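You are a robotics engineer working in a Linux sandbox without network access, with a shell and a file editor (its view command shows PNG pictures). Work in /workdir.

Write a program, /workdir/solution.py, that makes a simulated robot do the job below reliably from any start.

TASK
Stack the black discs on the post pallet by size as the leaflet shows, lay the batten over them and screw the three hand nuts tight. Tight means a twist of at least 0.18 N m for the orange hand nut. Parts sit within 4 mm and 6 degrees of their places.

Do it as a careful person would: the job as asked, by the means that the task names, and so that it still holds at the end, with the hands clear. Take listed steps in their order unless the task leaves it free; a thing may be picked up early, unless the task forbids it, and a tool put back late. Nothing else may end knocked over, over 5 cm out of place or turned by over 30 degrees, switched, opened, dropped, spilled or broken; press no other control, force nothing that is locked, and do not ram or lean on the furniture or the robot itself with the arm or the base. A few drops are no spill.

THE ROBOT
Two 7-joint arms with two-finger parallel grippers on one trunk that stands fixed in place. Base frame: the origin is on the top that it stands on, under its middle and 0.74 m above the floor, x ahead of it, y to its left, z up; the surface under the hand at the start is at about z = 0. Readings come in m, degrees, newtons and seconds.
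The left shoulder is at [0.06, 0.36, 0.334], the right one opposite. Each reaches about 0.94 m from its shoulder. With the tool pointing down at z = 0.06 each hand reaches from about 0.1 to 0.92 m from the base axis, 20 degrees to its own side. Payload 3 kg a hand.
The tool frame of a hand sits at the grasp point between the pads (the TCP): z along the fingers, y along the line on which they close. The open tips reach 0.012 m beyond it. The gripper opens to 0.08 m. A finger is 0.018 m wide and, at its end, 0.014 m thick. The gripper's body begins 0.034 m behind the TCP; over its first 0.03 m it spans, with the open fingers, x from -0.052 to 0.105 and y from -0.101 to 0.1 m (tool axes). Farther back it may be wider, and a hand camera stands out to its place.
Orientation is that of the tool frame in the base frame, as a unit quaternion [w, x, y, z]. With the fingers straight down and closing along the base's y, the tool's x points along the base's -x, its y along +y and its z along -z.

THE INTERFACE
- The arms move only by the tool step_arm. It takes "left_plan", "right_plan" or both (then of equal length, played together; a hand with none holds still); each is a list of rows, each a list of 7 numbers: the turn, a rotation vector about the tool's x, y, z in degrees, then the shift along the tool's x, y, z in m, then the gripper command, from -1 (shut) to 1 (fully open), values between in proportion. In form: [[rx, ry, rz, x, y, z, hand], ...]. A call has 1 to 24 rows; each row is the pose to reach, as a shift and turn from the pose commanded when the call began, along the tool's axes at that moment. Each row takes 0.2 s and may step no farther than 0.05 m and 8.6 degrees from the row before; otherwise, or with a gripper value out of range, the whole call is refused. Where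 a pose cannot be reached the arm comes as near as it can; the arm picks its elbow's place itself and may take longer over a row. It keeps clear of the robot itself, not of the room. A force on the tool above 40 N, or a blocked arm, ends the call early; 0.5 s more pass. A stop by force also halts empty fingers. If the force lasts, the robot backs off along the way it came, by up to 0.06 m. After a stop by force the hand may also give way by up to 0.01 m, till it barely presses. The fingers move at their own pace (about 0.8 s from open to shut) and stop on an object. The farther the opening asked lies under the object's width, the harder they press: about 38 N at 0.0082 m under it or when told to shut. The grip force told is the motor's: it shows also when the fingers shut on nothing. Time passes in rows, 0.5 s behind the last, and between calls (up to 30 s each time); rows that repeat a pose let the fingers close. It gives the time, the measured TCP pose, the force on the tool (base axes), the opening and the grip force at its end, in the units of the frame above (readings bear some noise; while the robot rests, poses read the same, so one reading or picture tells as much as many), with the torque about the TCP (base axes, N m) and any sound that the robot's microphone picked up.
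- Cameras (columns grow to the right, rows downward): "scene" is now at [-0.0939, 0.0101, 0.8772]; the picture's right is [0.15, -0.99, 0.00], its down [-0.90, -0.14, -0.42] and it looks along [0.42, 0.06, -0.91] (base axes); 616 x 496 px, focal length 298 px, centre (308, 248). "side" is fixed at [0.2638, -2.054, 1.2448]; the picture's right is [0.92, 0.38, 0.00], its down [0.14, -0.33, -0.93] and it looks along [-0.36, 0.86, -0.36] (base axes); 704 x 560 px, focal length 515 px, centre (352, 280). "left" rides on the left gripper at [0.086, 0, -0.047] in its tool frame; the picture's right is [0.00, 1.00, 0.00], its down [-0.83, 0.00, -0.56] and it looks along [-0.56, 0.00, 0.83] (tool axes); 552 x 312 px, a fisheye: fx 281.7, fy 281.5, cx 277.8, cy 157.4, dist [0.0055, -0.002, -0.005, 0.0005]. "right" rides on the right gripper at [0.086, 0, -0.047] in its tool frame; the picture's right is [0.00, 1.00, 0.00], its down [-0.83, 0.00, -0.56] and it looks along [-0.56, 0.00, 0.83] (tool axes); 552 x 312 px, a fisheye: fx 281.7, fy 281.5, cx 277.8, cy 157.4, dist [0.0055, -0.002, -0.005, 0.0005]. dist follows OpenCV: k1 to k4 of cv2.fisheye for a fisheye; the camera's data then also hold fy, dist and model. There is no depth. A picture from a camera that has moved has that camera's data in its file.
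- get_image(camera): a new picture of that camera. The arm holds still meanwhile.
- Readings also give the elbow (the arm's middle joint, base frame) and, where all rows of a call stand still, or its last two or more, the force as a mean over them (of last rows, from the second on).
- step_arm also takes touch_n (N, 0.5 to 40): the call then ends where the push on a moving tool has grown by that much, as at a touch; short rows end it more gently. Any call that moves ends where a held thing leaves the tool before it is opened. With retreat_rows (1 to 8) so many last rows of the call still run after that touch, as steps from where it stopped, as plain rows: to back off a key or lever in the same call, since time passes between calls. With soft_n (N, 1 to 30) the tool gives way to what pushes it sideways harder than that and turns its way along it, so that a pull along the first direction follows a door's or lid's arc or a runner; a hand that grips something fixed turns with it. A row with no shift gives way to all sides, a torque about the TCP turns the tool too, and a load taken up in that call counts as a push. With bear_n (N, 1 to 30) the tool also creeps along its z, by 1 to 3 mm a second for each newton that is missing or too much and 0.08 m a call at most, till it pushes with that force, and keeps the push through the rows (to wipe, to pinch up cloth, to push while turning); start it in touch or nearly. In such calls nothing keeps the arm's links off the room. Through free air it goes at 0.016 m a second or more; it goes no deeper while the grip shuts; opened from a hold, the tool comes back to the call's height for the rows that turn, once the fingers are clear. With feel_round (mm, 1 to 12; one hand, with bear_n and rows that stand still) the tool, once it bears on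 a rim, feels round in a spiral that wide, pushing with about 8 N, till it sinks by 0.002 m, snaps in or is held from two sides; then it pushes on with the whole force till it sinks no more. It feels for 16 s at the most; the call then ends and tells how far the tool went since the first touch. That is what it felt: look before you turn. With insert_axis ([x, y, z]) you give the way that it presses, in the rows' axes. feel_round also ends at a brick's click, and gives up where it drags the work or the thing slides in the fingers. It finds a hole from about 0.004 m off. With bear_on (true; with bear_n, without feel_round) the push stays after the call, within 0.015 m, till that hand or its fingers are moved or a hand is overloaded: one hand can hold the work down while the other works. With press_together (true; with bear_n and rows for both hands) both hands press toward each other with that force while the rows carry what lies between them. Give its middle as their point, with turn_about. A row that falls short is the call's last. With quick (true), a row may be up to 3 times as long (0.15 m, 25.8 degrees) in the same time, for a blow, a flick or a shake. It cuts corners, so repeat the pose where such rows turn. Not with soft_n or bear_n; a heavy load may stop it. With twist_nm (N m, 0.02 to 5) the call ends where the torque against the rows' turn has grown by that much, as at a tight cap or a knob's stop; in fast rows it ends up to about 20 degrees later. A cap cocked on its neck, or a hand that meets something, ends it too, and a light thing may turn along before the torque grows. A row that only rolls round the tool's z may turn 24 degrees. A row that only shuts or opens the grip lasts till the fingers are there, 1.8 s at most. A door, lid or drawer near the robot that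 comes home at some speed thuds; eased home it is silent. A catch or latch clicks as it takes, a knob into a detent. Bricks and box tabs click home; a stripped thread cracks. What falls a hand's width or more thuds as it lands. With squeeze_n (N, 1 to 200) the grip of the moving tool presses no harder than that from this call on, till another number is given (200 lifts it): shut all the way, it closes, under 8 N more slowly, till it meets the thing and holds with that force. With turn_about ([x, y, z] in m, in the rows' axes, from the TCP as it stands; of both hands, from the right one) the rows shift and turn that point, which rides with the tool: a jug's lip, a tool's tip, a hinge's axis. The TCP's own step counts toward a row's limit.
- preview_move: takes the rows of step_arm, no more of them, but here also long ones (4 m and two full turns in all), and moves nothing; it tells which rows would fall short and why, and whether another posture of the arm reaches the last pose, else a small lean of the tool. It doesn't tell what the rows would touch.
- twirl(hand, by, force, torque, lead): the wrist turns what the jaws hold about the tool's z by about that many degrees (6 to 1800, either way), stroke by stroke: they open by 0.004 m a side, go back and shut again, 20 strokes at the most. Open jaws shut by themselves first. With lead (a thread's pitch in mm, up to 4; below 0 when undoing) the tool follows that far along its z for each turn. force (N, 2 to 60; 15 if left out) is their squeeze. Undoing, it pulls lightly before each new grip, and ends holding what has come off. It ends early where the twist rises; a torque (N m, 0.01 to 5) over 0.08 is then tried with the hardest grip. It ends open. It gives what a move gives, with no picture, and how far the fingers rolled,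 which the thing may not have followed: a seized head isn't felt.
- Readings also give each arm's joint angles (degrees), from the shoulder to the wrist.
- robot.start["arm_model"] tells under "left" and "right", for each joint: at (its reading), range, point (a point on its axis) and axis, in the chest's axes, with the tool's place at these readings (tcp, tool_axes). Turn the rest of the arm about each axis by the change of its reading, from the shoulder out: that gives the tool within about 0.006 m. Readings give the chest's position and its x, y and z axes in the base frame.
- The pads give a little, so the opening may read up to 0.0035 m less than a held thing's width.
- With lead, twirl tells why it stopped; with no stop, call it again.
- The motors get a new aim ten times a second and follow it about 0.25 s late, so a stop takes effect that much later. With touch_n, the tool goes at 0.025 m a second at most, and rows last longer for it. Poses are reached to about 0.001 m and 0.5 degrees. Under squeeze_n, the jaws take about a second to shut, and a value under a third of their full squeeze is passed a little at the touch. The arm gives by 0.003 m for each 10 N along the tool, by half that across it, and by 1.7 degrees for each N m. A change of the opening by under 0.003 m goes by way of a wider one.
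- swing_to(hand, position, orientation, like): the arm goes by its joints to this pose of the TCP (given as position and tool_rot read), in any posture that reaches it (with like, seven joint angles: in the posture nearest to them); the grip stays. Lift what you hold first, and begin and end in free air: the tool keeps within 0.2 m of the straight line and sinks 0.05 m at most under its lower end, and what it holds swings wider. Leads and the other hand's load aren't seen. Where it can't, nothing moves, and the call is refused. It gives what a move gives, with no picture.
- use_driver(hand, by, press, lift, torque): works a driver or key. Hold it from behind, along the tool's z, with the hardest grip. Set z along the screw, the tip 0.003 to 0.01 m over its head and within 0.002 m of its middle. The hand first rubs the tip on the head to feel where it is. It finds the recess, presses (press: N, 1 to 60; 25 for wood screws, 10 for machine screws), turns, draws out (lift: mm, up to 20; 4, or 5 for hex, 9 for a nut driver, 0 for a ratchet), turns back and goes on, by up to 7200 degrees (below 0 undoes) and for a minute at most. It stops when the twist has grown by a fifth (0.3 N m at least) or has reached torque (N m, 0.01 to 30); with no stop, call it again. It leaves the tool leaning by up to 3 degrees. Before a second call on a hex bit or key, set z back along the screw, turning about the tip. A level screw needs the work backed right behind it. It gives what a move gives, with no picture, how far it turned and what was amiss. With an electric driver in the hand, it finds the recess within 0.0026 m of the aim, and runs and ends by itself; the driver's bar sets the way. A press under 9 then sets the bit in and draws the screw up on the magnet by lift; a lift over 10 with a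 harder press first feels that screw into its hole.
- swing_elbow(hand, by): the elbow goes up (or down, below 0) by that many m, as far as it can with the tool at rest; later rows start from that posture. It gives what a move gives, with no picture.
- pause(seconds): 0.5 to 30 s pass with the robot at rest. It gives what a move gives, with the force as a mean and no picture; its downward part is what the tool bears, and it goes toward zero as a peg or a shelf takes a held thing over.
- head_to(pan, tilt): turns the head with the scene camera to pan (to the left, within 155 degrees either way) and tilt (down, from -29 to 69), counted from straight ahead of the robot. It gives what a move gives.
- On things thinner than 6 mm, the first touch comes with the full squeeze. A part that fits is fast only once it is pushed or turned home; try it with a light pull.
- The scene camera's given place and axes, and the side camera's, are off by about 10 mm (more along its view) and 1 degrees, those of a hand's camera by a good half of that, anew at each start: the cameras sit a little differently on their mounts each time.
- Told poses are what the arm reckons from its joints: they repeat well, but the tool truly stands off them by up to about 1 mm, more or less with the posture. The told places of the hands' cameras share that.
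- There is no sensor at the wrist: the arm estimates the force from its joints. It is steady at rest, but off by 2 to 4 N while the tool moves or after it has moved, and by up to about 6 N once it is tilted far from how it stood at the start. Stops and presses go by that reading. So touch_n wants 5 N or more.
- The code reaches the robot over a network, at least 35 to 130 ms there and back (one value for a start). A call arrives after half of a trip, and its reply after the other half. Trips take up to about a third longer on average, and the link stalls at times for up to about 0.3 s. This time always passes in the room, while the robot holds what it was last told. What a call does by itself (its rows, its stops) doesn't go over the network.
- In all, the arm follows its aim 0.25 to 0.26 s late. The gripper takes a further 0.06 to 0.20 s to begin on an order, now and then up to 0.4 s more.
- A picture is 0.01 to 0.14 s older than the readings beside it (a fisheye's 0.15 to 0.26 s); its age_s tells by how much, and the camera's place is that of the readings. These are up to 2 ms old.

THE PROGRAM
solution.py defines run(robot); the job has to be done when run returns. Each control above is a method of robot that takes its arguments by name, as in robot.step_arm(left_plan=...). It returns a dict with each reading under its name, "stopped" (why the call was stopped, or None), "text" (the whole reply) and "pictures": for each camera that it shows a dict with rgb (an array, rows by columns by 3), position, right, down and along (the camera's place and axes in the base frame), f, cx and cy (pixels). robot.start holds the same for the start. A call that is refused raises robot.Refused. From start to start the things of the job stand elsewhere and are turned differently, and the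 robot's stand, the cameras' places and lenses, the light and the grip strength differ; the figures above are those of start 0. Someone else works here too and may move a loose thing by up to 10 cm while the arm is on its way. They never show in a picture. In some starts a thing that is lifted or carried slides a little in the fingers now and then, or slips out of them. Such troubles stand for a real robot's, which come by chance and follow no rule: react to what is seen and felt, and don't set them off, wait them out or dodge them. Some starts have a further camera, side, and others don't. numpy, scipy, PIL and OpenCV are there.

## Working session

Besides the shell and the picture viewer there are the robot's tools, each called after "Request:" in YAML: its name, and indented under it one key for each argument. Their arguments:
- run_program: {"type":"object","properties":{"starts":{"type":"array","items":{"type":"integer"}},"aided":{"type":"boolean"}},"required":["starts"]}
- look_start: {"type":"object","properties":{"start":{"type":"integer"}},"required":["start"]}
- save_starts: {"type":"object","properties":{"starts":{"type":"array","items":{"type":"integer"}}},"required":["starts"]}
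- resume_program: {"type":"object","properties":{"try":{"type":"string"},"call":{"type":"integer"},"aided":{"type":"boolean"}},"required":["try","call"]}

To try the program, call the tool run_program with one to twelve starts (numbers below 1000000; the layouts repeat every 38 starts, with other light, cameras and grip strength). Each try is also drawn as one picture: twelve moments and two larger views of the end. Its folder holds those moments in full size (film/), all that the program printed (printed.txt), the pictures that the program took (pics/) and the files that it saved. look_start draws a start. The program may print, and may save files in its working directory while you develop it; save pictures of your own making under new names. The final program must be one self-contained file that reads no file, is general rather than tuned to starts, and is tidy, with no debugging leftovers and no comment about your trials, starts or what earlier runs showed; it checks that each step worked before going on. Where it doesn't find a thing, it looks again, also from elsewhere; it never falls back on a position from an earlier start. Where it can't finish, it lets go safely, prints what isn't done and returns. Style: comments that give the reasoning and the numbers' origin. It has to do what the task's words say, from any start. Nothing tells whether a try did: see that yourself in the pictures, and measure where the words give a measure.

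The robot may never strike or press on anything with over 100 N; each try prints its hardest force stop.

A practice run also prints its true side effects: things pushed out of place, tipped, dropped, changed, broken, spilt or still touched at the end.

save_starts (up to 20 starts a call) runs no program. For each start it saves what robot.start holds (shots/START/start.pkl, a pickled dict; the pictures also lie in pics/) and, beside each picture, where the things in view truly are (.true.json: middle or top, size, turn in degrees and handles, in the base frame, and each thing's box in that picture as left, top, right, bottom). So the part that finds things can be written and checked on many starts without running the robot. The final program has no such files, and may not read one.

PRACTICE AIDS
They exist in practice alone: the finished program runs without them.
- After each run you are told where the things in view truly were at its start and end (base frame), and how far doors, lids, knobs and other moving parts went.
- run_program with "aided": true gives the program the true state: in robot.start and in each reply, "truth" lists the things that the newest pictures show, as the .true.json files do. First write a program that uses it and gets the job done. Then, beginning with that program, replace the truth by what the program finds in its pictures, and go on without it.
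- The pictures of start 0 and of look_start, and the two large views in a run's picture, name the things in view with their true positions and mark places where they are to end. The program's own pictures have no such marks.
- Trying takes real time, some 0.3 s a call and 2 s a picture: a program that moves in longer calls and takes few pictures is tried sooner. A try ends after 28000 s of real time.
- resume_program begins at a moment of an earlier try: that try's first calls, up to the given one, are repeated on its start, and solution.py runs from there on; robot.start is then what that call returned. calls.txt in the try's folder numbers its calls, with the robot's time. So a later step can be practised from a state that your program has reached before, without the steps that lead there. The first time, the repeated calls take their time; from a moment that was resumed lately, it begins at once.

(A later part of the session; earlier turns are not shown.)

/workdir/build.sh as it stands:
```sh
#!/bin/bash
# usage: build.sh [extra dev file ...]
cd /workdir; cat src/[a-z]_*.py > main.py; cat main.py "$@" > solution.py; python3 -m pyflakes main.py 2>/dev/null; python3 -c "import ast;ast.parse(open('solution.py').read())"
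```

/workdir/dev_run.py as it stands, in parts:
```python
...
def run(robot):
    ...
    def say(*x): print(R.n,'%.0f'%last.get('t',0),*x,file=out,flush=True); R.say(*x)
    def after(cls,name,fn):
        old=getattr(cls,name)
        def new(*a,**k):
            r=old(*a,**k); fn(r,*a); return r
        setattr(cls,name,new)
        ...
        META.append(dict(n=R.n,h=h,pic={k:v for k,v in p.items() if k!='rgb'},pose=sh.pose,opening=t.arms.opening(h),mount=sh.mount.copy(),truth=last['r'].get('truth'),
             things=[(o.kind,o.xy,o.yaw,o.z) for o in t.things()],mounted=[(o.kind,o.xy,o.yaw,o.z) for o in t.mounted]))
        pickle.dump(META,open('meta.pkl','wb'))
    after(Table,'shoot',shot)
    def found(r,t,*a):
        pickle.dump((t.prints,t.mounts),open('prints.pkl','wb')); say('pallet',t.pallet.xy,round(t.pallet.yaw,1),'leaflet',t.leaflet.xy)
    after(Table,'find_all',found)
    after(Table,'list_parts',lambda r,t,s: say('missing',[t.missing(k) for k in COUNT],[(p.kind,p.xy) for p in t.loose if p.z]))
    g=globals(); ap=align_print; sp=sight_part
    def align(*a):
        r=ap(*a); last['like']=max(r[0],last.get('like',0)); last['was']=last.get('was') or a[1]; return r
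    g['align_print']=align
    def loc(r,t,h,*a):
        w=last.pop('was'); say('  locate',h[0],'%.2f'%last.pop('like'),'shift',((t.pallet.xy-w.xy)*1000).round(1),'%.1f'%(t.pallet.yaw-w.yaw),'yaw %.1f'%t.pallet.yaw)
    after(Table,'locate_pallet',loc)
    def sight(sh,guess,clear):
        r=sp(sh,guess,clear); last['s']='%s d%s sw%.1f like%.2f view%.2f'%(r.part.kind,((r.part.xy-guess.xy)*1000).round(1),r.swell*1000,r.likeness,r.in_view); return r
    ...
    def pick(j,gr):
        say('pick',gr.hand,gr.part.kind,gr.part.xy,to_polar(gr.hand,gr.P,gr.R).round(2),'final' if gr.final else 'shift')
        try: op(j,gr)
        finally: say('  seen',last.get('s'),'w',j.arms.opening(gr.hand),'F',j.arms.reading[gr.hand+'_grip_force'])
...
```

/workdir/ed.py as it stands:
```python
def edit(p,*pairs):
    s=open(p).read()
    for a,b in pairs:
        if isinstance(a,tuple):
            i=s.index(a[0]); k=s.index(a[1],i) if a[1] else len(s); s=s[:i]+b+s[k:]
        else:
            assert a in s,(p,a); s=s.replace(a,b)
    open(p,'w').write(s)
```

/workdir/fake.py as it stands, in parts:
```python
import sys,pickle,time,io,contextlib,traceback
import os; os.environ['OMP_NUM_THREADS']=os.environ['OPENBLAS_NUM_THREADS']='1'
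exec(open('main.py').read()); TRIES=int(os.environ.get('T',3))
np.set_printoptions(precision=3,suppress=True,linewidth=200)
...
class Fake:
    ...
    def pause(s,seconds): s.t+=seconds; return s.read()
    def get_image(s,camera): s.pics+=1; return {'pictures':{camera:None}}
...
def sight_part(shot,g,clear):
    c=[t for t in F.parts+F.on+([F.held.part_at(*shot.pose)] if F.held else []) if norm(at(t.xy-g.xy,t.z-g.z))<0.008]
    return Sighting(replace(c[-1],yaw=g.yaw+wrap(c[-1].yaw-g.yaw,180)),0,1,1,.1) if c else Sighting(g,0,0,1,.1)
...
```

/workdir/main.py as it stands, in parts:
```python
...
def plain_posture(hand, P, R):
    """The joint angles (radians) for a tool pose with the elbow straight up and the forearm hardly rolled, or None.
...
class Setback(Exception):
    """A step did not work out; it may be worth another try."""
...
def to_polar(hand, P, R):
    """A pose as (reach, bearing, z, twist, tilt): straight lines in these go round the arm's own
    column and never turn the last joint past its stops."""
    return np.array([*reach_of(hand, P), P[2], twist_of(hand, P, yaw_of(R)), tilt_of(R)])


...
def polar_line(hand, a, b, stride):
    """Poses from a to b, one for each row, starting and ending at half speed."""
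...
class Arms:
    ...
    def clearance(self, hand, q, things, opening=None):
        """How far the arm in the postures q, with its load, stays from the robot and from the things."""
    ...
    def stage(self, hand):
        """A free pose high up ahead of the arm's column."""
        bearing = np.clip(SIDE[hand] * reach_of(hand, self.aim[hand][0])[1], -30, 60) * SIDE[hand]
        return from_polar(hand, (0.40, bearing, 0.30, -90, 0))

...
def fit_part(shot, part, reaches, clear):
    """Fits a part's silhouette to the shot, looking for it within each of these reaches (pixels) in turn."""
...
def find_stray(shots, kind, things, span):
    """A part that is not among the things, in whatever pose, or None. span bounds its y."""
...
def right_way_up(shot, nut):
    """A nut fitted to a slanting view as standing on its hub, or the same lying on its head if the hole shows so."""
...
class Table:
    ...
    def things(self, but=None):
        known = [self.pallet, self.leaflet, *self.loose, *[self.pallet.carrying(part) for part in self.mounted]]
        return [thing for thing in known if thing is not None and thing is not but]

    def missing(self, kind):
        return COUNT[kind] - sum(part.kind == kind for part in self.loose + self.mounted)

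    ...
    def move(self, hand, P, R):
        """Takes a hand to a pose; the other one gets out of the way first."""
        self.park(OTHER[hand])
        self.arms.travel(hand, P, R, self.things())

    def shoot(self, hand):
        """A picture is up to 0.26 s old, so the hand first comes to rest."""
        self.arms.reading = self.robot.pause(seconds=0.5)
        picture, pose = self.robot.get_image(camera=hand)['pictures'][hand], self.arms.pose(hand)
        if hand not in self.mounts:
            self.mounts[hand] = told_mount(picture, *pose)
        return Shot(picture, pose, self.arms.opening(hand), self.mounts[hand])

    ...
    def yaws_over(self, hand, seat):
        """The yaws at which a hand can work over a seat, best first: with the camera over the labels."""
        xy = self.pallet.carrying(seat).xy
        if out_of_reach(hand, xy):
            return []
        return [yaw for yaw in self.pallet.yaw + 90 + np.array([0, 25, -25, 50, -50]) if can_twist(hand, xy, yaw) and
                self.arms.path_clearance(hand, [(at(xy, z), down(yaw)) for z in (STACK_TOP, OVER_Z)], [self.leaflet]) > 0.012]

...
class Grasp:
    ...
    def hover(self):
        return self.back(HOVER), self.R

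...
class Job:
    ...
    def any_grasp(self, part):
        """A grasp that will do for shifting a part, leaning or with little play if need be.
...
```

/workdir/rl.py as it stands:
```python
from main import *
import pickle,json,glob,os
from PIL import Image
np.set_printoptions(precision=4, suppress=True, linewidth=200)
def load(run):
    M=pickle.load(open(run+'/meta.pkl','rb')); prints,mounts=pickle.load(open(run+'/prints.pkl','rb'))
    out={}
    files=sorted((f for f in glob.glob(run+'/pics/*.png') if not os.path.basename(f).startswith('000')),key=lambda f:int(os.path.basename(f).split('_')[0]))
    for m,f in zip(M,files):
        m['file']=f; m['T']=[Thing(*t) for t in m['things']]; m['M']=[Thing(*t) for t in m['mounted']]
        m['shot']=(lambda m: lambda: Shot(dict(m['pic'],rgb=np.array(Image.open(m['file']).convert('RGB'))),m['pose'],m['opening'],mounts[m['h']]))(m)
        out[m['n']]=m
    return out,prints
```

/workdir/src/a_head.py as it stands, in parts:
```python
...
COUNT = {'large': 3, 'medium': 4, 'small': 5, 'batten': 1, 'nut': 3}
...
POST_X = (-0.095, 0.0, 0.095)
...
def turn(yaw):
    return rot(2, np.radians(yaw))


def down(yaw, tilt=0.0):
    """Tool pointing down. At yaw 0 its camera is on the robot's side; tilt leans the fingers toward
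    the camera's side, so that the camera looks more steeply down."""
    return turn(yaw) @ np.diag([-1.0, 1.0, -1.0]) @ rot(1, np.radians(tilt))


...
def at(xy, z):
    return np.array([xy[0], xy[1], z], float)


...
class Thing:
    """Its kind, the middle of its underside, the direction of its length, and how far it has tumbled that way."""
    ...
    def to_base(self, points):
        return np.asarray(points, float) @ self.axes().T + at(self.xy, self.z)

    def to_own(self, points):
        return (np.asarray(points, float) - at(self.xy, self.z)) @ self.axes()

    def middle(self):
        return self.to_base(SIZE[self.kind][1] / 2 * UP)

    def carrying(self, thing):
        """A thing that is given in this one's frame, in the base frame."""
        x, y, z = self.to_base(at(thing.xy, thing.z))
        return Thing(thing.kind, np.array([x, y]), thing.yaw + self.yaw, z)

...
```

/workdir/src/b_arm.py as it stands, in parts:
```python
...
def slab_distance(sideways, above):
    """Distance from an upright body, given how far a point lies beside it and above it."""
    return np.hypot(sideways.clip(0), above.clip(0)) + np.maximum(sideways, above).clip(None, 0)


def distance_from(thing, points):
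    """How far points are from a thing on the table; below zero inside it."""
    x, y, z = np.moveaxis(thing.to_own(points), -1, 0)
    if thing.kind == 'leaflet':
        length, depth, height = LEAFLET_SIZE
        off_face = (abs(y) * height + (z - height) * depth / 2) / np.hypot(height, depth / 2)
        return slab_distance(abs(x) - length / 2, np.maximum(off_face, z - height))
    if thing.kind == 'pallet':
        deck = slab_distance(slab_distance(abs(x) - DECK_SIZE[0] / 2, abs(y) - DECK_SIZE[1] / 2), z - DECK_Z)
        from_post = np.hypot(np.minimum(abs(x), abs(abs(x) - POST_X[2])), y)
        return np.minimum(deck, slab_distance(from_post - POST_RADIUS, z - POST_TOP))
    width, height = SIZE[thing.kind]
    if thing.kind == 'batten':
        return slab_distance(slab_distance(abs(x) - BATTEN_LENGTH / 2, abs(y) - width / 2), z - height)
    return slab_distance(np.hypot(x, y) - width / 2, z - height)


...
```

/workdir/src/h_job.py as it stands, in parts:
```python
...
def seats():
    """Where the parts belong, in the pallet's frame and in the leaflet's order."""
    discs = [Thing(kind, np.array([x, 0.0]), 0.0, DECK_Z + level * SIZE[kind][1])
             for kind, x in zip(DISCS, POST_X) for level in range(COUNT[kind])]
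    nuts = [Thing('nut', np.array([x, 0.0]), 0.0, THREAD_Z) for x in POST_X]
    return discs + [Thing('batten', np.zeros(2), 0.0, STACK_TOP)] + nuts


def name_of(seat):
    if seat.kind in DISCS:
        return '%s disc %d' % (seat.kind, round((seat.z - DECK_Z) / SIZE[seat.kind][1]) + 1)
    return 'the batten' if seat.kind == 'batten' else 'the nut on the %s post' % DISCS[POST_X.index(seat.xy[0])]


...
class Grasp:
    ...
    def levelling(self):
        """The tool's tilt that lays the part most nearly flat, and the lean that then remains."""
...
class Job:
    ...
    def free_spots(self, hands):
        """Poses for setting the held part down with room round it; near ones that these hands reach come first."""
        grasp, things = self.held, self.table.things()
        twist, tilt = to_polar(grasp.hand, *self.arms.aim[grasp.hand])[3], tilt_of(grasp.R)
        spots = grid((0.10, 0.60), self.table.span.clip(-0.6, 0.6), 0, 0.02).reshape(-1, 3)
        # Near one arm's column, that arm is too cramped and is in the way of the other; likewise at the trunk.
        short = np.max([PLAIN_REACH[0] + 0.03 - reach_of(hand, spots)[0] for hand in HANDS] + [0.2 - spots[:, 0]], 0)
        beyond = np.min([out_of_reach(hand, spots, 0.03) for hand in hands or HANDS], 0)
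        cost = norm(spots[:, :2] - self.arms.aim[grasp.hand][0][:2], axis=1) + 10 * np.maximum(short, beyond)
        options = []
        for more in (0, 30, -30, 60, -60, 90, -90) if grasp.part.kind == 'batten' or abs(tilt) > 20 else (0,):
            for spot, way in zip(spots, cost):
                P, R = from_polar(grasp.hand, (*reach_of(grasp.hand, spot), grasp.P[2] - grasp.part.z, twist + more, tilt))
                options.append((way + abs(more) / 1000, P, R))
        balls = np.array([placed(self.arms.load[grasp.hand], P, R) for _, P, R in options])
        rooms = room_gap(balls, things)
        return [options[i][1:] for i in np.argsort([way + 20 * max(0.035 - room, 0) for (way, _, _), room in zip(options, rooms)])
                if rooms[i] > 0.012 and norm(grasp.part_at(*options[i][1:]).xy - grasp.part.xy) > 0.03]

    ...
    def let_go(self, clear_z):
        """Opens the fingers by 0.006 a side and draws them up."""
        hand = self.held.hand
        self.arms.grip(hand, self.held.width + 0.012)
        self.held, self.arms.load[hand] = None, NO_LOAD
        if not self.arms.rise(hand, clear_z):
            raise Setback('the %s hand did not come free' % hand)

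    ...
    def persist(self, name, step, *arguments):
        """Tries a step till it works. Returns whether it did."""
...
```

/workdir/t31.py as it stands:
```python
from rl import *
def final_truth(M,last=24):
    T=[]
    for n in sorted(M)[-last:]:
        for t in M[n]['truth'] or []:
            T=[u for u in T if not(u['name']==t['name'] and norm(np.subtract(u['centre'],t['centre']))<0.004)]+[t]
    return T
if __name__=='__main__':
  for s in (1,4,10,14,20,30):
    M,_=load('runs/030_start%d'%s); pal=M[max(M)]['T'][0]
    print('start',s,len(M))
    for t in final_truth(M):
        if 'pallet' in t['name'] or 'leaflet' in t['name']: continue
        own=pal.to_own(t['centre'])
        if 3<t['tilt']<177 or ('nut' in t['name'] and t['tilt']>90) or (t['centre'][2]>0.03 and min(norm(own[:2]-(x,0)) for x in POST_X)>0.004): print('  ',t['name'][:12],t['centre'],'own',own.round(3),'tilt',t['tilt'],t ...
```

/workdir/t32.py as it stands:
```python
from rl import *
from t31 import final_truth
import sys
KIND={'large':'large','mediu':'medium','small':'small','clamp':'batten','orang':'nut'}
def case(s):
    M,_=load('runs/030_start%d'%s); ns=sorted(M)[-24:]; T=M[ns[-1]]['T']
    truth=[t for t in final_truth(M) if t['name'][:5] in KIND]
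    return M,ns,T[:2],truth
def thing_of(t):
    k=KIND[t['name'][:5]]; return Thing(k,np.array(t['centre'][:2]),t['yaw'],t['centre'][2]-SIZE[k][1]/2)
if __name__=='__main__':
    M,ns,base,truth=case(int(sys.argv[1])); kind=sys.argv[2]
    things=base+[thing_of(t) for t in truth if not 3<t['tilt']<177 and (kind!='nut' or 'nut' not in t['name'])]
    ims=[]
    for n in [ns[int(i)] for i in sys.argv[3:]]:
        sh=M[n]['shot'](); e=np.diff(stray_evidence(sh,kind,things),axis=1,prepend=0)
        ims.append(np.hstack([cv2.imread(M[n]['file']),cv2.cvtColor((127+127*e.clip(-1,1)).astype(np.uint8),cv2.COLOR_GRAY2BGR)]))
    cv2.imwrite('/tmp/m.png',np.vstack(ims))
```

```bash
cd /workdir && cat > t36.py <<'E'
from t32 import *
class R0:
    Refused=KeyError
    def __init__(s,n): s.start=pickle.load(open(f'shots/{n}/start.pkl','rb'))
M,ns,base,truth=case(10); j=Job(R0(10)); T=j.table; T.pallet,T.leaflet=base
p=Thing('nut',np.array([0.471,-0.489]),0,0.016,180.); T.loose=[p]; g=j.any_grasp(p); h=g.hand; a=j.arms
a.aim[h]=a.stage(h); a.jaws[h]=g.opening
s,e=to_polar(h,*a.aim[h]),to_polar(h,*g.hover()); print(s,e)
e2=e.copy(); e2[2]=0.16
for P,R in polar_line(h,s,e2,0.045)+polar_line(h,e2,e,0.045): q=plain_posture(h,P,R); print(to_polar(h,P,R).round(2),None if q is None else (np.degrees(q).round(),a.clearance(h,q[None],T.things()).round(3)))
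E
python3 t36.py
```

```text
[  0.4    -13.9927   0.3    -90.       0.    ] [   0.4416  -19.5709    0.06   -124.5709  -25.    ]
[  0.4  -14.39   0.29 -92.47  -1.79] (array([-15., -22.,  -0., 148.,   2.,  54., -94.]), array([-0.037]))
[  0.41 -15.19   0.27 -97.41  -5.36] (array([ -17.,  -19.,   -0.,  149.,    6.,   51., -103.]), array([-0.048]))
[   0.41  -15.98    0.25 -102.35   -8.93] (array([ -19.,  -15.,   -0.,  148.,   12.,   50., -113.]), array([-0.048]))
[   0.42  -16.78    0.23 -107.29  -12.5 ] (array([ -21.,  -11.,   -0.,  146.,   15.,   50., -121.]), array([-0.038]))
[   0.43  -17.58    0.21 -112.22  -16.07] (array([ -22.,   -6.,   -0.,  144.,   19.,   51., -130.]), array([-0.025]))
[   0.43  -18.38    0.19 -117.16  -19.64] (array([ -24.,   -1.,   -0.,  142.,   21.,   52., -137.]), array([-0.032]))
[   0.44  -19.17    0.17 -122.1   -23.21] (array([ -25.,    4.,   -0.,  138.,   23.,   54., -144.]), array([-0.048]))
[   0.44  -19.57    0.16 -124.57  -25.  ] (array([ -26.,    7.,   -0.,  136.,   23.,   56., -147.]), array([-0.046]))
[   0.44  -19.57    0.14 -124.57  -25.  ] (array([ -25.,    9.,   -0.,  136.,   24.,   54., -148.]), array([-0.044]))
[   0.44  -19.57    0.11 -124.57  -25.  ] (array([ -25.,   14.,   -0.,  136.,   25.,   49., -150.]), array([-0.044]))
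[   0.44  -19.57    0.08 -124.57  -25.  ] (array([ -25.,   18.,   -0.,  136.,   27.,   46., -152.]), array([-0.045]))
[   0.44  -19.57    0.06 -124.57  -25.  ] (array([ -25.,   21.,   -0.,  135.,   28.,   44., -153.]), array([-0.045]))
```

```bash
cd /workdir && python3 - <<'E'
from ed import edit
edit('src/b_arm.py',("    return slab_distance(np.hypot(x, y) - width / 2, z - height)","    return slab_distance(np.hypot(x, y) - width / 2, np.maximum(z - height, -z) if thing.lean else z - height)"))
E
./build.sh; export OMP_NUM_THREADS=1 OPENBLAS_NUM_THREADS=1; (python3 t35.py 1 4 30 > /tmp/a.txt 2>&1 &  python3 t35.py 10 14 > /tmp/b.txt 2>&1; wait; cat /tmp/a.txt /tmp/b.txt | grep -E "NO |False|None|lean 1[0-9][0-9]|Error|line"); python3 fake.py 0 0 0 16
```

```text
1 nut [-0.033  0.025  0.049] tilt 68 err 190 lean 178 | left tilt -25 open 51 level [55. 98.] way True[   0.33  -64.83    0.02 -190.17  -25.  ] spot 356 [0.38  0.22  0.024] 1s
4 nut [-0.187 -0.019  0.008] tilt 180 err 2 lean 173 | right tilt -15 open 51 level [ 55. 113.] way True[   0.73   66.15    0.02 -188.85  -15.  ] spot None [0.42  0.32  0.024] 1s
4 nut [ 0.055 -0.058  0.042] tilt 0 err 36 lean 3 | NO GRASP 5s
30 medium [0.068 0.009 0.042] tilt 180 err 1 lean 2 | NO GRASP 4s
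30 medium [ 0.057 -0.113  0.024] tilt 52 err 1 lean 45 | NO GRASP 2s
10 large [-0.054  0.051  0.044] tilt 180 err 4 lean 13 | NO GRASP 6s
10 nut [0.313 0.058 0.008] tilt 180 err 1 lean 180 | right tilt -25 open 51 level [ 55. 100.] way True[   0.43  -17.28    0.02 -122.28  -25.  ] spot 348 [ 0.26  -0.08   0.024] 1s
10 nut [-0.051 -0.018  0.042] tilt 180 err 0 lean 180 | NO GRASP 3s
0 sim 513 calls 265 pics 59 cpu 7 on 13 [] room 0.014 tips row t=215[0.418 0.099 0.093] lL40 mL0 sL15 | Traceback (most recent call last): /   File "/workdir/fake.py", line 112, in <module> /     with contextlib.redirect_stdout(o): run(F) /                                         ~~~^^^ /   File "<string>", line 1791, in run /   File "<string>", line 1759, in persist /   File "<string>", line 1671, in
16 sim 526 calls 268 pics 58 cpu 7 on 13 [] room 0.013 tips row t=173[0.4   0.462 0.02 ] lL40 mL15 | Traceback (most recent call last): /   File "/workdir/fake.py", line 112, in <module> /     with contextlib.redirect_stdout(o): run(F) /                                         ~~~^^^ /   File "<string>", line 1791, in run /   File "<string>", line 1759, in persist /   File "<string>", line 1671, in
```

```bash
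cd /workdir && python3 - <<'E'
from ed import edit
edit('src/h_job.py',
("""        for more in (0, 30, -30, 60, -60, 90, -90) if grasp.part.kind == 'batten' or abs(tilt) > 20 else (0,):
""","""        # The batten may fit in only if it is turned; a hand leans farthest with its camera toward its column.
        turns = (0, 30, -30, 60, -60, 90, -90) if grasp.part.kind == 'batten' else (0, -twist) if tilt > 20 else (0,)
        for more in turns:
"""))
edit('fake.py',("import os\nif os","def right_way_up(shot,nut): return nut\ndef fit_part(shot,g,*a): return sight_part(shot,g,0)\ndef find_stray(*a): pass\nimport os\nif os"))
edit('dev_run.py',("    g=globals();","    after(Table,'find_strays',lambda r,t,s: say('strays',[t.missing(k) for k in COUNT],[(p.kind,p.middle().round(3),round(p.lean)) for p in t.loose if p.lean]))\n    g=globals();"),
("'final' if gr.final else 'shift')","'final' if gr.final else 'shift','lean %d -> %s'%(gr.part.lean,np.round(gr.levelling())) if gr.part.lean else '')"))
E
cat > dev_drop.py <<'E'


def _run(robot):
    job = Job(robot); job.persist('begin', job.begin); t, a = job.table, job.arms
    rng = np.random.default_rng(int(abs(t.pallet.xy[0]) * 1e5))
    places = seats()
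    drop = [places[i] for i in rng.choice(12, 3, replace=False)] + [places[i] for i in rng.choice([13, 14, 15], 2, replace=False)]
    put_on = Job.put_on
    def dropping(job, seat):
        if seat not in drop: return put_on(job, seat)
        drop.remove(seat); h = job.held.hand
        xy = t.pallet.carrying(seat).xy + rng.choice([0.004, 0.008, 0.015, 0.03, 0.05, 0.07]) * turn(rng.uniform(0, 360))[:2, 0]
        t.move(h, at(xy, rng.choice([0.16, 0.19])), down(t.yaws_over(h, seat)[0]))
        job.let_go(0.16); robot.pause(seconds=2); T = robot.get_image(camera=h)['truth']; t.shoot(h)
        T = [(u['name'][:6], t.pallet.to_own(u['centre']).round(3).tolist(), u['tilt']) for u in T if u['name'][:2] == name_of(seat).replace('the nut', 'or')[:2]]
        T = [u for u in T if min(norm(np.subtract(u[1][:2], (x, 0))) for x in POST_X) > 0.004 and not any(norm(t.pallet.to_base(u[1])[:2] - p.xy) < 0.005 for p in t.loose)]
        raise Setback('DROP %s' % T)
    Job.put_on = dropping
    print(all(job.persist(name_of(seat), job.mount, seat) for seat in places))
    job.persist('fin', job.finish)
E
./build.sh dev_log.py dev_run.py dev_drop.py; export OMP_NUM_THREADS=1; python3 fake.py 0 0 0 16 & python3 fake.py 1 1 5 12; wait
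```

```text
0 sim 898 calls 420 pics 77 cpu 14 on 16 [2200 2200 2200] room 0.009 links row t=577[0.42  0.323 0.018] lL40 mL0 sL15 nL30 | Done.
16 sim 960 calls 448 pics 77 cpu 19 on 16 [2200 2200 2200] room 0.010 links row t=579[0.46  0.342 0.018] lL40 mL15 nR-15 nL55 | Done.
5 sim 864 calls 419 pics 105 cpu 36 on 15 [] room 0.005 tips row t=542[ 0.481 -0.197  0.016] lL-25 mR0 DROP sR15 DROP nL15 | small disc 3: it slipped from fingers / nut on medium post: left hand did not get through (lost) / nut on small post: there is no room to grip it / nut on small post: there is no room to grip it / nut on small post: there is no room to grip it / Not done: nut on small post, and 6 steps after it.
12 sim 1309 calls 614 pics 93 cpu 29 on 16 [2200 2200 2200] room 0.010 robot row t=970[0.07  0.059 0.018] lL0 lL15 mL15 mL0 mR15 MOVE-s sL15 bR15 nL55 nR-15 nR-25 | small disc 2: it is no longer where it was / Done.
```

Request:
run_program:
  starts: [2,3,6,7,8,11,12,13,17,58]
  aided: true

```text
start 2: the program ran to its end; ended at 2979 s after 1168 calls; force stops 0; side effects: none; picture: runs/031_start2/film.png
truly, at the start (base frame, m): post pallet middle [0.417, 0.097, 0.062], turned -76.0 degrees; large black disc middle [0.251, 0.439, 0.01], turned -72.0 degrees; large black disc middle [0.383, -0.125, 0.01], turned 85.0 degrees; large black disc middle [0.488, 0.332, 0.01], turned -73.0 degrees; medium black disc middle [0.272, -0.13, 0.008], turned 8.0 degrees; medium black disc middle [0.363, 0.345, 0.008], turned 75.0 degrees; medium black disc middle [0.555, -0.199, 0.008], turned 79.0 degrees; small black disc middle [0.415, 0.469, 0.006], turned 34.0 degrees; small black disc middle [0.212, -0.225, 0.006], turned 80.0 degrees; small black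 disc middle [0.469, -0.118, 0.006], turned -121.0 degrees; small black disc middle [0.594, 0.417, 0.006], turned -104.0 degrees; small black disc middle [0.401, -0.269, 0.006], turned -99.0 degrees; clamp batten middle [0.158, 0.166, 0.006], turned 48.0 degrees; orange hand nut middle [0.248, -0.031, 0.008], turned 84.0 degrees; orange hand nut middle [0.287, -0.208, 0.008], turned 163.0 degrees; leaflet middle [0.673, 0.12, 0.133], turned -90.0 degrees
truly, at the end (base frame, m): post pallet middle [0.417, 0.097, 0.062], turned -76.0 degrees; large black disc middle [0.394, 0.189, 0.082], turned -135.0 degrees; large black disc middle [0.401, 0.137, 0.055], turned -55.0 degrees; large black disc middle [0.394, 0.189, 0.044], turned -101.0 degrees; medium black disc middle [0.272, -0.13, 0.008], turned 8.0 degrees; medium black disc middle [0.481, -0.248, 0.008], turned 76.0 degrees; small black disc middle [0.212, -0.225, 0.006], turned 80.0 degrees; small black disc middle [0.469, -0.118, 0.006], turned -121.0 degrees; small black disc middle [0.401, -0.269, 0.006], turned -99.0 degrees; clamp batten middle [0.209, 0.037, 0.006], turned -125.0 degrees; orange hand nut middle [0.287, -0.208, 0.008], turned 163.0 degrees
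large disc 2: DROP [('large ', [-0.046, -0.006, 0.056], 155)]
large disc 3: it could not be brought within reach
large disc 3: it could not be brought within reach
large disc 3: it slipped from the fingers
large disc 3: it slipped from the fingers
large disc 3: it slipped from the fingers
large disc 3: it could not be brought within reach
large disc 3: it could not be brought within reach
False

start 3: the program ran to its end; ended at 2128 s after 1203 calls; force stops 0; side effects: none; picture: runs/031_start3/film.png
truly, at the start (base frame, m): post pallet middle [0.38, 0.1, 0.062], turned -90.0 degrees; large black disc middle [0.372, -0.144, 0.01], turned -43.0 degrees; large black disc middle [0.509, 0.256, 0.01], turned 91.0 degrees; medium black disc middle [0.242, -0.208, 0.008], turned 62.0 degrees; medium black disc middle [0.419, 0.314, 0.008], turned 157.0 degrees; medium black disc middle [0.551, -0.219, 0.008], turned 107.0 degrees; small black disc middle [0.402, 0.411, 0.006], turned -179.0 degrees; small black disc middle [0.443, -0.24, 0.006], turned -132.0 degrees; small black disc middle [0.47, -0.143, 0.006], turned 3.0 degrees; small black disc middle [0.469, 0.458, 0.006], turned 158.0 degrees; small black disc middle [0.364, -0.422, 0.006], turned 60.0 degrees; clamp batten middle [0.145, 0.111, 0.006], turned -107.0 degrees; orange hand nut middle [0.268, -0.088, 0.008], turned -107.0 degrees; leaflet middle [0.659, 0.065, 0.133], turned -89.0 degrees
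truly, at the end (base frame, m): post pallet middle [0.381, 0.1, 0.062], turned -90.0 degrees; large black disc middle [0.381, 0.196, 0.084], turned 98.0 degrees; large black disc middle [0.38, 0.195, 0.044], turned -29.0 degrees; large black disc middle [0.38, 0.195, 0.064], turned 125.0 degrees; medium black disc middle [0.38, 0.1, 0.072], turned 111.0 degrees; medium black disc middle [0.381, 0.1, 0.057], turned 38.0 degrees; medium black disc middle [0.381, 0.101, 0.042], turned 92.0 degrees; medium black disc middle [0.381, 0.1, 0.087], turned -102.0 degrees; small black disc middle [0.381, 0.005, 0.04], turned 135.0 degrees; small black disc middle [0.381, 0.006, 0.052], turned -117.0 degrees; small black disc middle [0.381, 0.005, 0.064], turned 17.0 degrees; small black disc middle [0.381, 0.005, 0.076], turned 98.0 degrees; small black disc middle [0.382, 0.005, 0.088], turned 121.0 degrees; clamp batten middle [0.381, 0.101, 0.1], turned -90.0 degrees; orange hand nut middle [0.381, 0.195, 0.121], turned -107.0 degrees; orange hand nut middle [0.544, 0.023, 0.008], turned 72.0 degrees
large disc 2: DROP [('large ', [-0.069, -0.057, 0.044], 180)]
large disc 3: DROP [('large ', [-0.234, 0.108, 0.01], 0)]
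medium disc 1: DROP [('medium', [0.009, -0.1, 0.008], 180)]
the nut on the medium post: DROP [('orange', [0.078, 0.162, 0.008], 0)]
the nut on the small post: there is no room to grip it
the nut on the small post: there is no room to grip it
the nut on the small post: there is no room to grip it
the nut on the small post: it is no longer where it was
the nut on the small post: there is no room to grip it
the nut on the small post: there is no room to grip it
the nut on the small post: there is no room to grip it
False

start 6: the program ran to its end; ended at 1224 s after 773 calls; force stops 0; side effects: none; picture: runs/031_start6/film.png
truly, at the start (base frame, m): post pallet middle [0.42, 0.095, 0.062], turned -109.0 degrees; large black disc middle [0.241, 0.438, 0.01], turned -15.0 degrees; large black disc middle [0.343, -0.162, 0.01], turned -32.0 degrees; large black disc middle [0.468, 0.343, 0.01], turned 40.0 degrees; medium black disc middle [0.175, -0.219, 0.008], turned 92.0 degrees; medium black disc middle [0.369, 0.319, 0.008], turned 139.0 degrees; medium black disc middle [0.479, -0.265, 0.008], turned 39.0 degrees; medium black disc middle [0.331, 0.519, 0.008], turned -132.0 degrees; small black disc middle [0.47, 0.46, 0.006], turned 61.0 degrees; small black disc middle [0.385, -0.279, 0.006], turned 104.0 degrees; small black disc middle [0.438, -0.165, 0.006], turned -133.0 degrees; small black disc middle [0.556, 0.467, 0.006], turned 141.0 degrees; small black disc middle [0.255, -0.373, 0.006], turned -47.0 degrees; clamp batten middle [0.146, 0.175, 0.006], turned 45.0 degrees; orange hand nut middle [0.194, -0.033, 0.008], turned 96.0 degrees; orange hand nut middle [0.237, -0.117, 0.008], turned 134.0 degrees
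truly, at the end (base frame, m): post pallet middle [0.421, 0.095, 0.062], turned -109.0 degrees; large black disc middle [0.453, 0.185, 0.084], turned -77.0 degrees; large black disc middle [0.453, 0.185, 0.044], turned -22.0 degrees; large black disc middle [0.453, 0.184, 0.064], turned -99.0 degrees; medium black disc middle [0.422, 0.095, 0.057], turned 178.0 degrees; medium black disc middle [0.422, 0.094, 0.072], turned 120.0 degrees; medium black disc middle [0.422, 0.094, 0.042], turned 65.0 degrees; medium black disc middle [0.422, 0.094, 0.087], turned 153.0 degrees; small black disc middle [0.391, 0.005, 0.076], turned 12.0 degrees; small black disc middle [0.39, 0.005, 0.052], turned 145.0 degrees; small black disc middle [0.391, 0.005, 0.04], turned -107.0 degrees; small black disc middle [0.391, 0.005, 0.064], turned 93.0 degrees; small black disc middle [0.391, 0.004, 0.088], turned 99.0 degrees; clamp batten middle [0.421, 0.095, 0.1], turned -109.0 degrees; orange hand nut middle [0.452, 0.185, 0.121], turned -1.0 degrees; orange hand nut middle [0.421, 0.095, 0.121], turned -140.0 degrees
large disc 1: DROP [('large ', [-0.367, 0.046, 0.01], 180)]
large disc 2: DROP [('large ', [-0.282, -0.076, 0.01], 0)]
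medium disc 4: DROP [('medium', [0.06, -0.035, 0.042], 0)]
the nut on the large post: DROP [('orange', [-0.092, -0.069, 0.042], 0)]
the nut on the medium post: DROP [('orange', [-0.029, -0.04, 0.042], 0)]
True

start 7: the program ran to its end; ended at 2009 s after 1177 calls; force stops 0; side effects: none; picture: runs/031_start7/film.png
truly, at the start (base frame, m): post pallet middle [0.395, 0.137, 0.062], turned -88.0 degrees; large black disc middle [0.314, 0.53, 0.01], turned 76.0 degrees; large black disc middle [0.374, -0.079, 0.01], turned 124.0 degrees; large black disc middle [0.55, 0.33, 0.01], turned -144.0 degrees; medium black disc middle [0.21, -0.141, 0.008], turned -160.0 degrees; medium black disc middle [0.442, 0.375, 0.008], turned 138.0 degrees; medium black disc middle [0.482, -0.203, 0.008], turned -79.0 degrees; medium black disc middle [0.332, 0.631, 0.008], turned -145.0 degrees; small black disc middle [0.407, 0.534, 0.006], turned 169.0 degrees; small black disc middle [0.392, -0.215, 0.006], turned -99.0 degrees; small black disc middle [0.49, -0.09, 0.006], turned 0.0 degrees; small black disc middle [0.593, 0.42, 0.006], turned -123.0 degrees; small black disc middle [0.298, -0.23, 0.006], turned 3.0 degrees; clamp batten middle [0.209, 0.146, 0.006], turned -88.0 degrees; orange hand nut middle [0.252, -0.052, 0.008], turned -147.0 degrees; orange hand nut middle [0.155, -0.028, 0.008], turned -72.0 degrees
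truly, at the end (base frame, m): post pallet middle [0.395, 0.136, 0.062], turned -87.0 degrees; large black disc middle [0.39, 0.231, 0.084], turned 2.0 degrees; large black disc middle [0.391, 0.23, 0.044], turned 27.0 degrees; large black disc middle [0.391, 0.231, 0.064], turned 143.0 degrees; medium black disc middle [0.395, 0.136, 0.072], turned -128.0 degrees; medium black disc middle [0.395, 0.136, 0.057], turned 96.0 degrees; medium black disc middle [0.395, 0.136, 0.042], turned -62.0 degrees; medium black disc middle [0.396, 0.136, 0.087], turned 74.0 degrees; small black disc middle [0.4, 0.042, 0.076], turned 92.0 degrees; small black disc middle [0.4, 0.041, 0.04], turned -67.0 degrees; small black disc middle [0.4, 0.041, 0.052], turned 18.0 degrees; small black disc middle [0.399, 0.041, 0.064], turned -164.0 degrees; small black disc middle [0.399, 0.04, 0.088], turned -118.0 degrees; clamp batten middle [0.395, 0.136, 0.1], turned -87.0 degrees; orange hand nut middle [0.39, 0.231, 0.121], turned -9.0 degrees; orange hand nut middle [0.395, 0.136, 0.121], turned 117.0 degrees
large disc 1: DROP [('large ', [-0.12, 0.035, 0.044], 180)]
medium disc 3: DROP [('medium', [-0.112, -0.138, 0.008], 180)]
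small disc 3: DROP [('small ', [0.177, -0.045, 0.006], 180)]
small disc 4: it is no longer where it was
the nut on the large post: DROP [('orange', [-0.143, 0.013, 0.049], 90)]
the nut on the small post: there is no room to grip it
the nut on the small post: there is no room to grip it
the nut on the small post: there is no room to grip it
the nut on the small post: there is no room to grip it
the nut on the small post: there is no room to grip it
the nut on the small post: there is no room to grip it
the nut on the small post: there is no room to grip it
False

start 8: the program ran to its end; ended at 3220 s after 1526 calls; force stops 0; side effects: none; picture: runs/031_start8/film.png
truly, at the start (base frame, m): post pallet middle [0.423, 0.092, 0.062], turned -89.0 degrees; large black disc middle [0.243, 0.409, 0.01], turned -45.0 degrees; large black disc middle [0.376, -0.132, 0.01], turned 114.0 degrees; large black disc middle [0.486, 0.381, 0.01], turned 129.0 degrees; medium black disc middle [0.136, -0.192, 0.008], turned -39.0 degrees; medium black disc middle [0.344, 0.357, 0.008], turned -69.0 degrees; medium black disc middle [0.564, -0.182, 0.008], turned -93.0 degrees; medium black disc middle [0.403, 0.567, 0.008], turned 58.0 degrees; small black disc middle [0.361, 0.49, 0.006], turned -177.0 degrees; small black disc middle [0.305, -0.226, 0.006], turned 131.0 degrees; small black disc middle [0.47, -0.146, 0.006], turned -154.0 degrees; small black disc middle [0.497, 0.496, 0.006], turned -175.0 degrees; small black disc middle [0.457, -0.298, 0.006], turned -159.0 degrees; clamp batten middle [0.154, 0.152, 0.006], turned -167.0 degrees; orange hand nut middle [0.263, -0.023, 0.008], turned 84.0 degrees; orange hand nut middle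 [0.298, -0.138, 0.008], turned 65.0 degrees
truly, at the end (base frame, m): post pallet middle [0.423, 0.092, 0.062], turned -89.0 degrees; large black disc middle [0.421, 0.188, 0.084], turned -101.0 degrees; large black disc middle [0.42, 0.187, 0.044], turned 161.0 degrees; large black disc middle [0.421, 0.188, 0.064], turned 44.0 degrees; medium black disc middle [0.424, 0.092, 0.042], turned 46.0 degrees; medium black disc middle [0.424, 0.093, 0.072], turned -111.0 degrees; medium black disc middle [0.423, 0.092, 0.057], turned -136.0 degrees; medium black disc middle [0.513, 0.201, 0.008], turned -56.0 degrees; small black disc middle [0.361, 0.49, 0.006], turned -177.0 degrees; small black disc middle [0.305, -0.226, 0.006], turned 131.0 degrees; small black disc middle [0.44, -0.178, 0.006], turned -164.0 degrees; small black disc middle [0.481, -0.257, 0.006], turned -159.0 degrees; clamp batten middle [0.154, 0.152, 0.006], turned -167.0 degrees; orange hand nut middle [0.263, -0.023, 0.008], turned 84.0 degrees; orange hand nut middle [0.298, -0.138, 0.008], turned 65.0 degrees; orange hand nut middle [0.3, 0.063, 0.008], turned -68.0 degrees
large disc 1: DROP [('large ', [-0.321, 0.09, 0.01], 0)]
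large disc 2: the left hand did not get through (stopped in row 3 (left hand): the held thing left the tool; the commanded pose is now the measured one)
medium disc 1: DROP [('medium', [-0.106, 0.093, 0.008], 0)]
medium disc 1: it slipped from the fingers
medium disc 4: it is no longer where it was
medium disc 4: it could not be brought within reach
medium disc 4: it slipped from the fingers
medium disc 4: it could not be brought within reach
medium disc 4: no such part is to be seen
medium disc 4: it could not be brought within reach
medium disc 4: no such part is to be seen
False

start 11: the program ran to its end; ended at 1697 s after 1042 calls; force stops 0; side effects: none; picture: runs/031_start11/film.png
truly, at the start (base frame, m): post pallet middle [0.364, 0.013, 0.062], turned -96.0 degrees; large black disc middle [0.105, 0.212, 0.01], turned 133.0 degrees; large black disc middle [0.366, -0.207, 0.01], turned 53.0 degrees; large black disc middle [0.452, 0.235, 0.01], turned 124.0 degrees; medium black disc middle [0.193, -0.217, 0.008], turned -178.0 degrees; medium black disc middle [0.357, 0.302, 0.008], turned 78.0 degrees; medium black disc middle [0.435, -0.358, 0.008], turned 131.0 degrees; medium black disc middle [0.378, 0.486, 0.008], turned -111.0 degrees; small black disc middle [0.389, 0.378, 0.006], turned 179.0 degrees; small black disc middle [0.241, -0.29, 0.006], turned -124.0 degrees; small black disc middle [0.482, -0.215, 0.006], turned -77.0 degrees; small black disc middle [0.501, 0.341, 0.006], turned -142.0 degrees; small black disc middle [0.377, -0.455, 0.006], turned 14.0 degrees; clamp batten middle [0.208, 0.11, 0.006], turned 92.0 degrees; orange hand nut middle [0.214, -0.088, 0.008], turned -14.0 degrees; orange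 hand nut middle [0.187, -0.145, 0.008], turned -27.0 degrees
truly, at the end (base frame, m): post pallet middle [0.364, 0.014, 0.062], turned -96.0 degrees; large black disc middle [0.374, 0.109, 0.084], turned 67.0 degrees; large black disc middle [0.374, 0.109, 0.064], turned 157.0 degrees; large black disc middle [0.374, 0.11, 0.044], turned 44.0 degrees; medium black disc middle [0.364, 0.014, 0.087], turned -92.0 degrees; medium black disc middle [0.364, 0.015, 0.057], turned 57.0 degrees; medium black disc middle [0.364, 0.014, 0.042], turned -176.0 degrees; medium black disc middle [0.363, 0.015, 0.072], turned -177.0 degrees; small black disc middle [0.353, -0.08, 0.04], turned 130.0 degrees; small black disc middle [0.354, -0.08, 0.064], turned -11.0 degrees; small black disc middle [0.354, -0.08, 0.076], turned 165.0 degrees; small black disc middle [0.354, -0.08, 0.052], turned 166.0 degrees; small black disc middle [0.354, -0.08, 0.088], turned 83.0 degrees; clamp batten middle [0.364, 0.015, 0.1], turned 84.0 degrees; orange hand nut middle [0.354, -0.08, 0.121], turned 85.0 degrees; orange hand nut middle [0.364, 0.014, 0.121], turned -4.0 degrees
large disc 1: it is no longer where it was
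large disc 1: DROP [('large ', [-0.044, 0.065, 0.044], 180)]
large disc 2: DROP [('large ', [-0.1, 0.11, 0.01], 180)]
medium disc 4: it slipped from the fingers
small disc 2: DROP [('small ', [0.084, -0.07, 0.04], 0)]
the nut on the medium post: DROP [('orange', [-0.223, -0.228, 0.008], 180)]
the nut on the small post: it is no longer where it was
the nut on the small post: it is no longer where it was
the nut on the small post: the left hand did not get through (stopped (left hand): the held thing left the tool; the commanded pose is now the measured one)
True

start 12: the program ran to its end; ended at 1413 s after 823 calls; force stops 0; side effects: none; picture: runs/031_start12/film.png
truly, at the start (base frame, m): post pallet middle [0.28, 0.2, 0.062], turned -90.0 degrees; large black disc middle [0.218, -0.014, 0.01], turned -98.0 degrees; large black disc middle [0.435, 0.403, 0.01], turned -175.0 degrees; medium black disc middle [0.208, -0.181, 0.008], turned -12.0 degrees; medium black disc middle [0.316, 0.449, 0.008], turned 107.0 degrees; medium black disc middle [0.372, -0.226, 0.008], turned 22.0 degrees; medium black disc middle [0.374, 0.667, 0.008], turned -43.0 degrees; small black disc middle [0.397, -0.097, 0.006], turned 62.0 degrees; small black disc middle [0.352, -0.026, 0.006], turned -91.0 degrees; small black disc middle [0.415, 0.584, 0.006], turned -141.0 degrees; small black disc middle [0.309, -0.11, 0.006], turned -146.0 degrees; clamp batten middle [0.031, 0.198, 0.006], turned -10.0 degrees; orange hand nut middle [0.077, 0.122, 0.008], turned -114.0 degrees; orange hand nut middle [0.07, 0.061, 0.008], turned 98.0 degrees; leaflet middle [0.552, 0.142, 0.133], turned -90.0 degrees
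truly, at the end (base frame, m): post pallet middle [0.28, 0.2, 0.062], turned -90.0 degrees; large black disc middle [0.281, 0.296, 0.064], turned 82.0 degrees; large black disc middle [0.28, 0.296, 0.044], turned -86.0 degrees; large black disc middle [0.281, 0.296, 0.084], turned 161.0 degrees; medium black disc middle [0.281, 0.2, 0.087], turned 19.0 degrees; medium black disc middle [0.281, 0.201, 0.057], turned 74.0 degrees; medium black disc middle [0.28, 0.201, 0.042], turned 67.0 degrees; medium black disc middle [0.279, 0.2, 0.072], turned 175.0 degrees; small black disc middle [0.193, 0.569, 0.006], turned -16.0 degrees; small black disc middle [0.428, 0.085, 0.006], turned -154.0 degrees; small black disc middle [0.28, 0.106, 0.064], turned 135.0 degrees; small black disc middle [0.28, 0.106, 0.052], turned -111.0 degrees; clamp batten middle [0.031, 0.198, 0.006], turned -10.0 degrees; orange hand nut middle [0.077, 0.122, 0.008], turned -114.0 degrees; orange hand nut middle [0.07, 0.061, 0.008], turned 98.0 degrees; orange hand nut middle [0.127, 0.464, 0.008], turned -3.0 degrees
large disc 1: the right hand did not get through (stopped (right hand): the held thing left the tool; the commanded pose is now the measured one)
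small disc 1: DROP [('small ', [0.145, 0.001, 0.04], 0)]
small disc 4: DROP [('small ', [0.115, 0.148, 0.006], 0)]
small disc 4: no free way for the left hand
small disc 4: no free way for the right hand
small disc 4: no free way for the right hand
small disc 4: no free way for the left hand
small disc 4: no free way for the left hand
small disc 4: no free way for the right hand
False

start 13: the program ran to its end; ended at 2736 s after 1619 calls; force stops 0; side effects: dp nut on the floor; picture: runs/031_start13/film.png
truly, at the start (base frame, m): post pallet middle [0.426, -0.187, 0.062], turned -87.0 degrees; large black disc middle [0.147, 0.145, 0.01], turned -80.0 degrees; large black disc middle [0.377, -0.422, 0.01], turned 110.0 degrees; large black disc middle [0.49, 0.053, 0.01], turned -97.0 degrees; medium black disc middle [0.24, -0.505, 0.008], turned 163.0 degrees; medium black disc middle [0.253, 0.045, 0.008], turned -98.0 degrees; medium black disc middle [0.463, -0.482, 0.008], turned 106.0 degrees; medium black disc middle [0.444, 0.283, 0.008], turned -146.0 degrees; small black disc middle [0.378, 0.151, 0.006], turned 123.0 degrees; small black disc middle [0.386, -0.558, 0.006], turned -137.0 degrees; small black disc middle [0.477, -0.382, 0.006], turned -154.0 degrees; small black disc middle [0.493, 0.163, 0.006], turned -123.0 degrees; small black disc middle [0.329, -0.666, 0.006], turned -171.0 degrees; clamp batten middle [0.178, -0.079, 0.006], turned -18.0 degrees; orange hand nut middle [0.251, -0.175, 0.008], turned -80.0 degrees; orange hand nut middle [0.276, -0.403, 0.008], turned -94.0 degrees
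truly, at the end (base frame, m): post pallet middle [0.427, -0.186, 0.062], turned -87.0 degrees; large black disc middle [0.423, -0.091, 0.064], turned -137.0 degrees; large black disc middle [0.423, -0.091, 0.084], turned 143.0 degrees; large black disc middle [0.423, -0.091, 0.044], turned -125.0 degrees; clamp batten middle [0.427, -0.186, 0.1], turned -87.0 degrees; orange hand nut middle [-1.092, -0.144, -0.725], turned 177.0 degrees; orange hand nut middle [0.552, -0.212, 0.017], turned -120.0 degrees; orange hand nut middle [0.422, -0.091, 0.121], turned -47.0 degrees
medium disc 2: it is no longer where it was
medium disc 2: DROP [('medium', [0.033, -0.037, 0.049], 19)]
medium disc 2: it is no longer where it was
medium disc 4: it slipped from the fingers
small disc 4: DROP [('small ', [0.111, -0.1, 0.02], 90)]
small disc 4: it is no longer where it was
small disc 4: it is no longer where it was
small disc 4: it is no longer where it was
small disc 4: it is no longer where it was
small disc 5: DROP [('small ', [0.042, -0.106, 0.006], 180)]
the nut on the large post: DROP [('orange', [-0.085, -1.175, -0.725], 90)]
the nut on the medium post: DROP [('orange', [0.032, 0.124, 0.017], 125)]
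the nut on the medium post: there is no room to grip it
the nut on the medium post: there is no room to grip it
the nut on the medium post: there is no room to grip it
the nut on the medium post: there is no room to grip it
the nut on the medium post: there is no room to grip it
the nut on the medium post: there is no room to grip it
False

start 17: the program ran to its end; ended at 1708 s after 1079 calls; force stops 0; side effects: none; picture: runs/031_start17/film.png
truly, at the start (base frame, m): post pallet middle [0.36, 0.144, 0.062], turned -92.0 degrees; large black disc middle [0.107, 0.499, 0.01], turned 96.0 degrees; large black disc middle [0.313, -0.072, 0.01], turned 107.0 degrees; large black disc middle [0.515, 0.327, 0.01], turned 80.0 degrees; medium black disc middle [0.266, -0.286, 0.008], turned 4.0 degrees; medium black disc middle [0.393, 0.374, 0.008], turned 139.0 degrees; medium black disc middle [0.551, -0.22, 0.008], turned -67.0 degrees; medium black disc middle [0.262, 0.609, 0.008], turned 114.0 degrees; small black disc middle [0.352, 0.454, 0.006], turned -22.0 degrees; small black disc middle [0.343, -0.185, 0.006], turned -140.0 degrees; small black disc middle [0.431, -0.066, 0.006], turned 41.0 degrees; small black disc middle [0.454, 0.549, 0.006], turned 149.0 degrees; small black disc middle [0.362, -0.282, 0.006], turned 135.0 degrees; clamp batten middle [0.185, 0.187, 0.006], turned 80.0 degrees; orange hand nut middle [0.228, -0.012, 0.008], turned -170.0 degrees; orange hand nut middle [0.181, -0.1, 0.008], turned -28.0 degrees
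truly, at the end (base frame, m): post pallet middle [0.364, 0.143, 0.062], turned -91.0 degrees; large black disc middle [0.367, 0.238, 0.084], turned 5.0 degrees; large black disc middle [0.367, 0.238, 0.044], turned 166.0 degrees; large black disc middle [0.366, 0.238, 0.064], turned 109.0 degrees; medium black disc middle [0.365, 0.143, 0.042], turned 48.0 degrees; medium black disc middle [0.365, 0.143, 0.072], turned 93.0 degrees; medium black disc middle [0.365, 0.143, 0.087], turned -129.0 degrees; medium black disc middle [0.364, 0.143, 0.057], turned -52.0 degrees; small black disc middle [0.362, 0.048, 0.088], turned 4.0 degrees; small black disc middle [0.362, 0.049, 0.04], turned -100.0 degrees; small black disc middle [0.363, 0.048, 0.052], turned -127.0 degrees; small black disc middle [0.362, 0.048, 0.064], turned 88.0 degrees; small black disc middle [0.362, 0.048, 0.076], turned 164.0 degrees; clamp batten middle [0.364, 0.144, 0.1], turned -91.0 degrees; orange hand nut middle [0.366, 0.238, 0.121], turned -169.0 degrees; orange hand nut middle [0.364, 0.143, 0.121], turned -97.0 degrees
medium disc 1: DROP [('medium', [-0.228, 0.133, 0.025], 90)]
medium disc 2: it is no longer where it was
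small disc 2: DROP [('small ', [0.109, 0.026, 0.049], 29)]
small disc 2: it is no longer where it was
small disc 5: DROP [('small ', [0.179, 0.007, 0.006], 180)]
the nut on the large post: DROP [('orange', [-0.145, -0.022, 0.042], 0)]
the nut on the medium post: DROP [('orange', [0.007, -0.048, 0.042], 0)]
True

start 58: the program ran to its end; ended at 3441 s after 1493 calls; force stops 0; side effects: none; picture: runs/031_start58/film.png
truly, at the start (base frame, m): post pallet middle [0.423, 0.015, 0.062], turned -91.0 degrees; large black disc middle [0.205, 0.332, 0.01], turned -171.0 degrees; large black disc middle [0.293, -0.162, 0.01], turned 91.0 degrees; large black disc middle [0.474, 0.242, 0.01], turned 114.0 degrees; medium black disc middle [0.318, -0.43, 0.008], turned -179.0 degrees; medium black disc middle [0.326, 0.258, 0.008], turned -159.0 degrees; medium black disc middle [0.541, -0.324, 0.008], turned -110.0 degrees; medium black disc middle [0.172, 0.421, 0.008], turned -2.0 degrees; small black disc middle [0.364, 0.343, 0.006], turned -139.0 degrees; small black disc middle [0.371, -0.292, 0.006], turned 110.0 degrees; small black disc middle [0.392, -0.197, 0.006], turned -107.0 degrees; small black disc middle [0.483, 0.351, 0.006], turned -135.0 degrees; small black disc middle [0.284, -0.326, 0.006], turned -6.0 degrees; clamp batten middle [0.185, 0.017, 0.006], turned 63.0 degrees; orange hand nut middle [0.199, -0.221, 0.008], turned -144.0 degrees; orange hand nut middle [0.298, -0.238, 0.008], turned 73.0 degrees
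truly, at the end (base frame, m): post pallet middle [0.423, 0.015, 0.062], turned -91.0 degrees; large black disc middle [0.426, 0.11, 0.084], turned 161.0 degrees; large black disc middle [0.427, 0.11, 0.064], turned 119.0 degrees; large black disc middle [0.425, 0.11, 0.044], turned 83.0 degrees; medium black disc middle [0.424, 0.015, 0.072], turned -118.0 degrees; medium black disc middle [0.424, 0.014, 0.057], turned 168.0 degrees; medium black disc middle [0.424, 0.015, 0.087], turned 138.0 degrees; small black disc middle [0.388, -0.012, 0.04], turned -112.0 degrees; small black disc middle [0.421, -0.08, 0.076], turned -106.0 degrees; clamp batten middle [0.238, 0.039, 0.006], turned 61.0 degrees; orange hand nut middle [0.199, -0.221, 0.008], turned -144.0 degrees; orange hand nut middle [0.298, -0.238, 0.008], turned 73.0 degrees; orange hand nut middle [0.208, 0.246, 0.008], turned 72.0 degrees
medium disc 4: DROP [('medium', [-0.042, -0.059, 0.042], 180)]
small disc 3: DROP [('small ', [0.142, 0.018, 0.04], 0)]
small disc 5: DROP [('small ', [0.028, -0.035, 0.04], 180)]
small disc 5: it could not be brought within reach
small disc 5: it could not be brought within reach
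small disc 5: it could not be brought within reach
small disc 5: it could not be brought within reach
small disc 5: it could not be brought within reach
small disc 5: it could not be brought within reach
False
```

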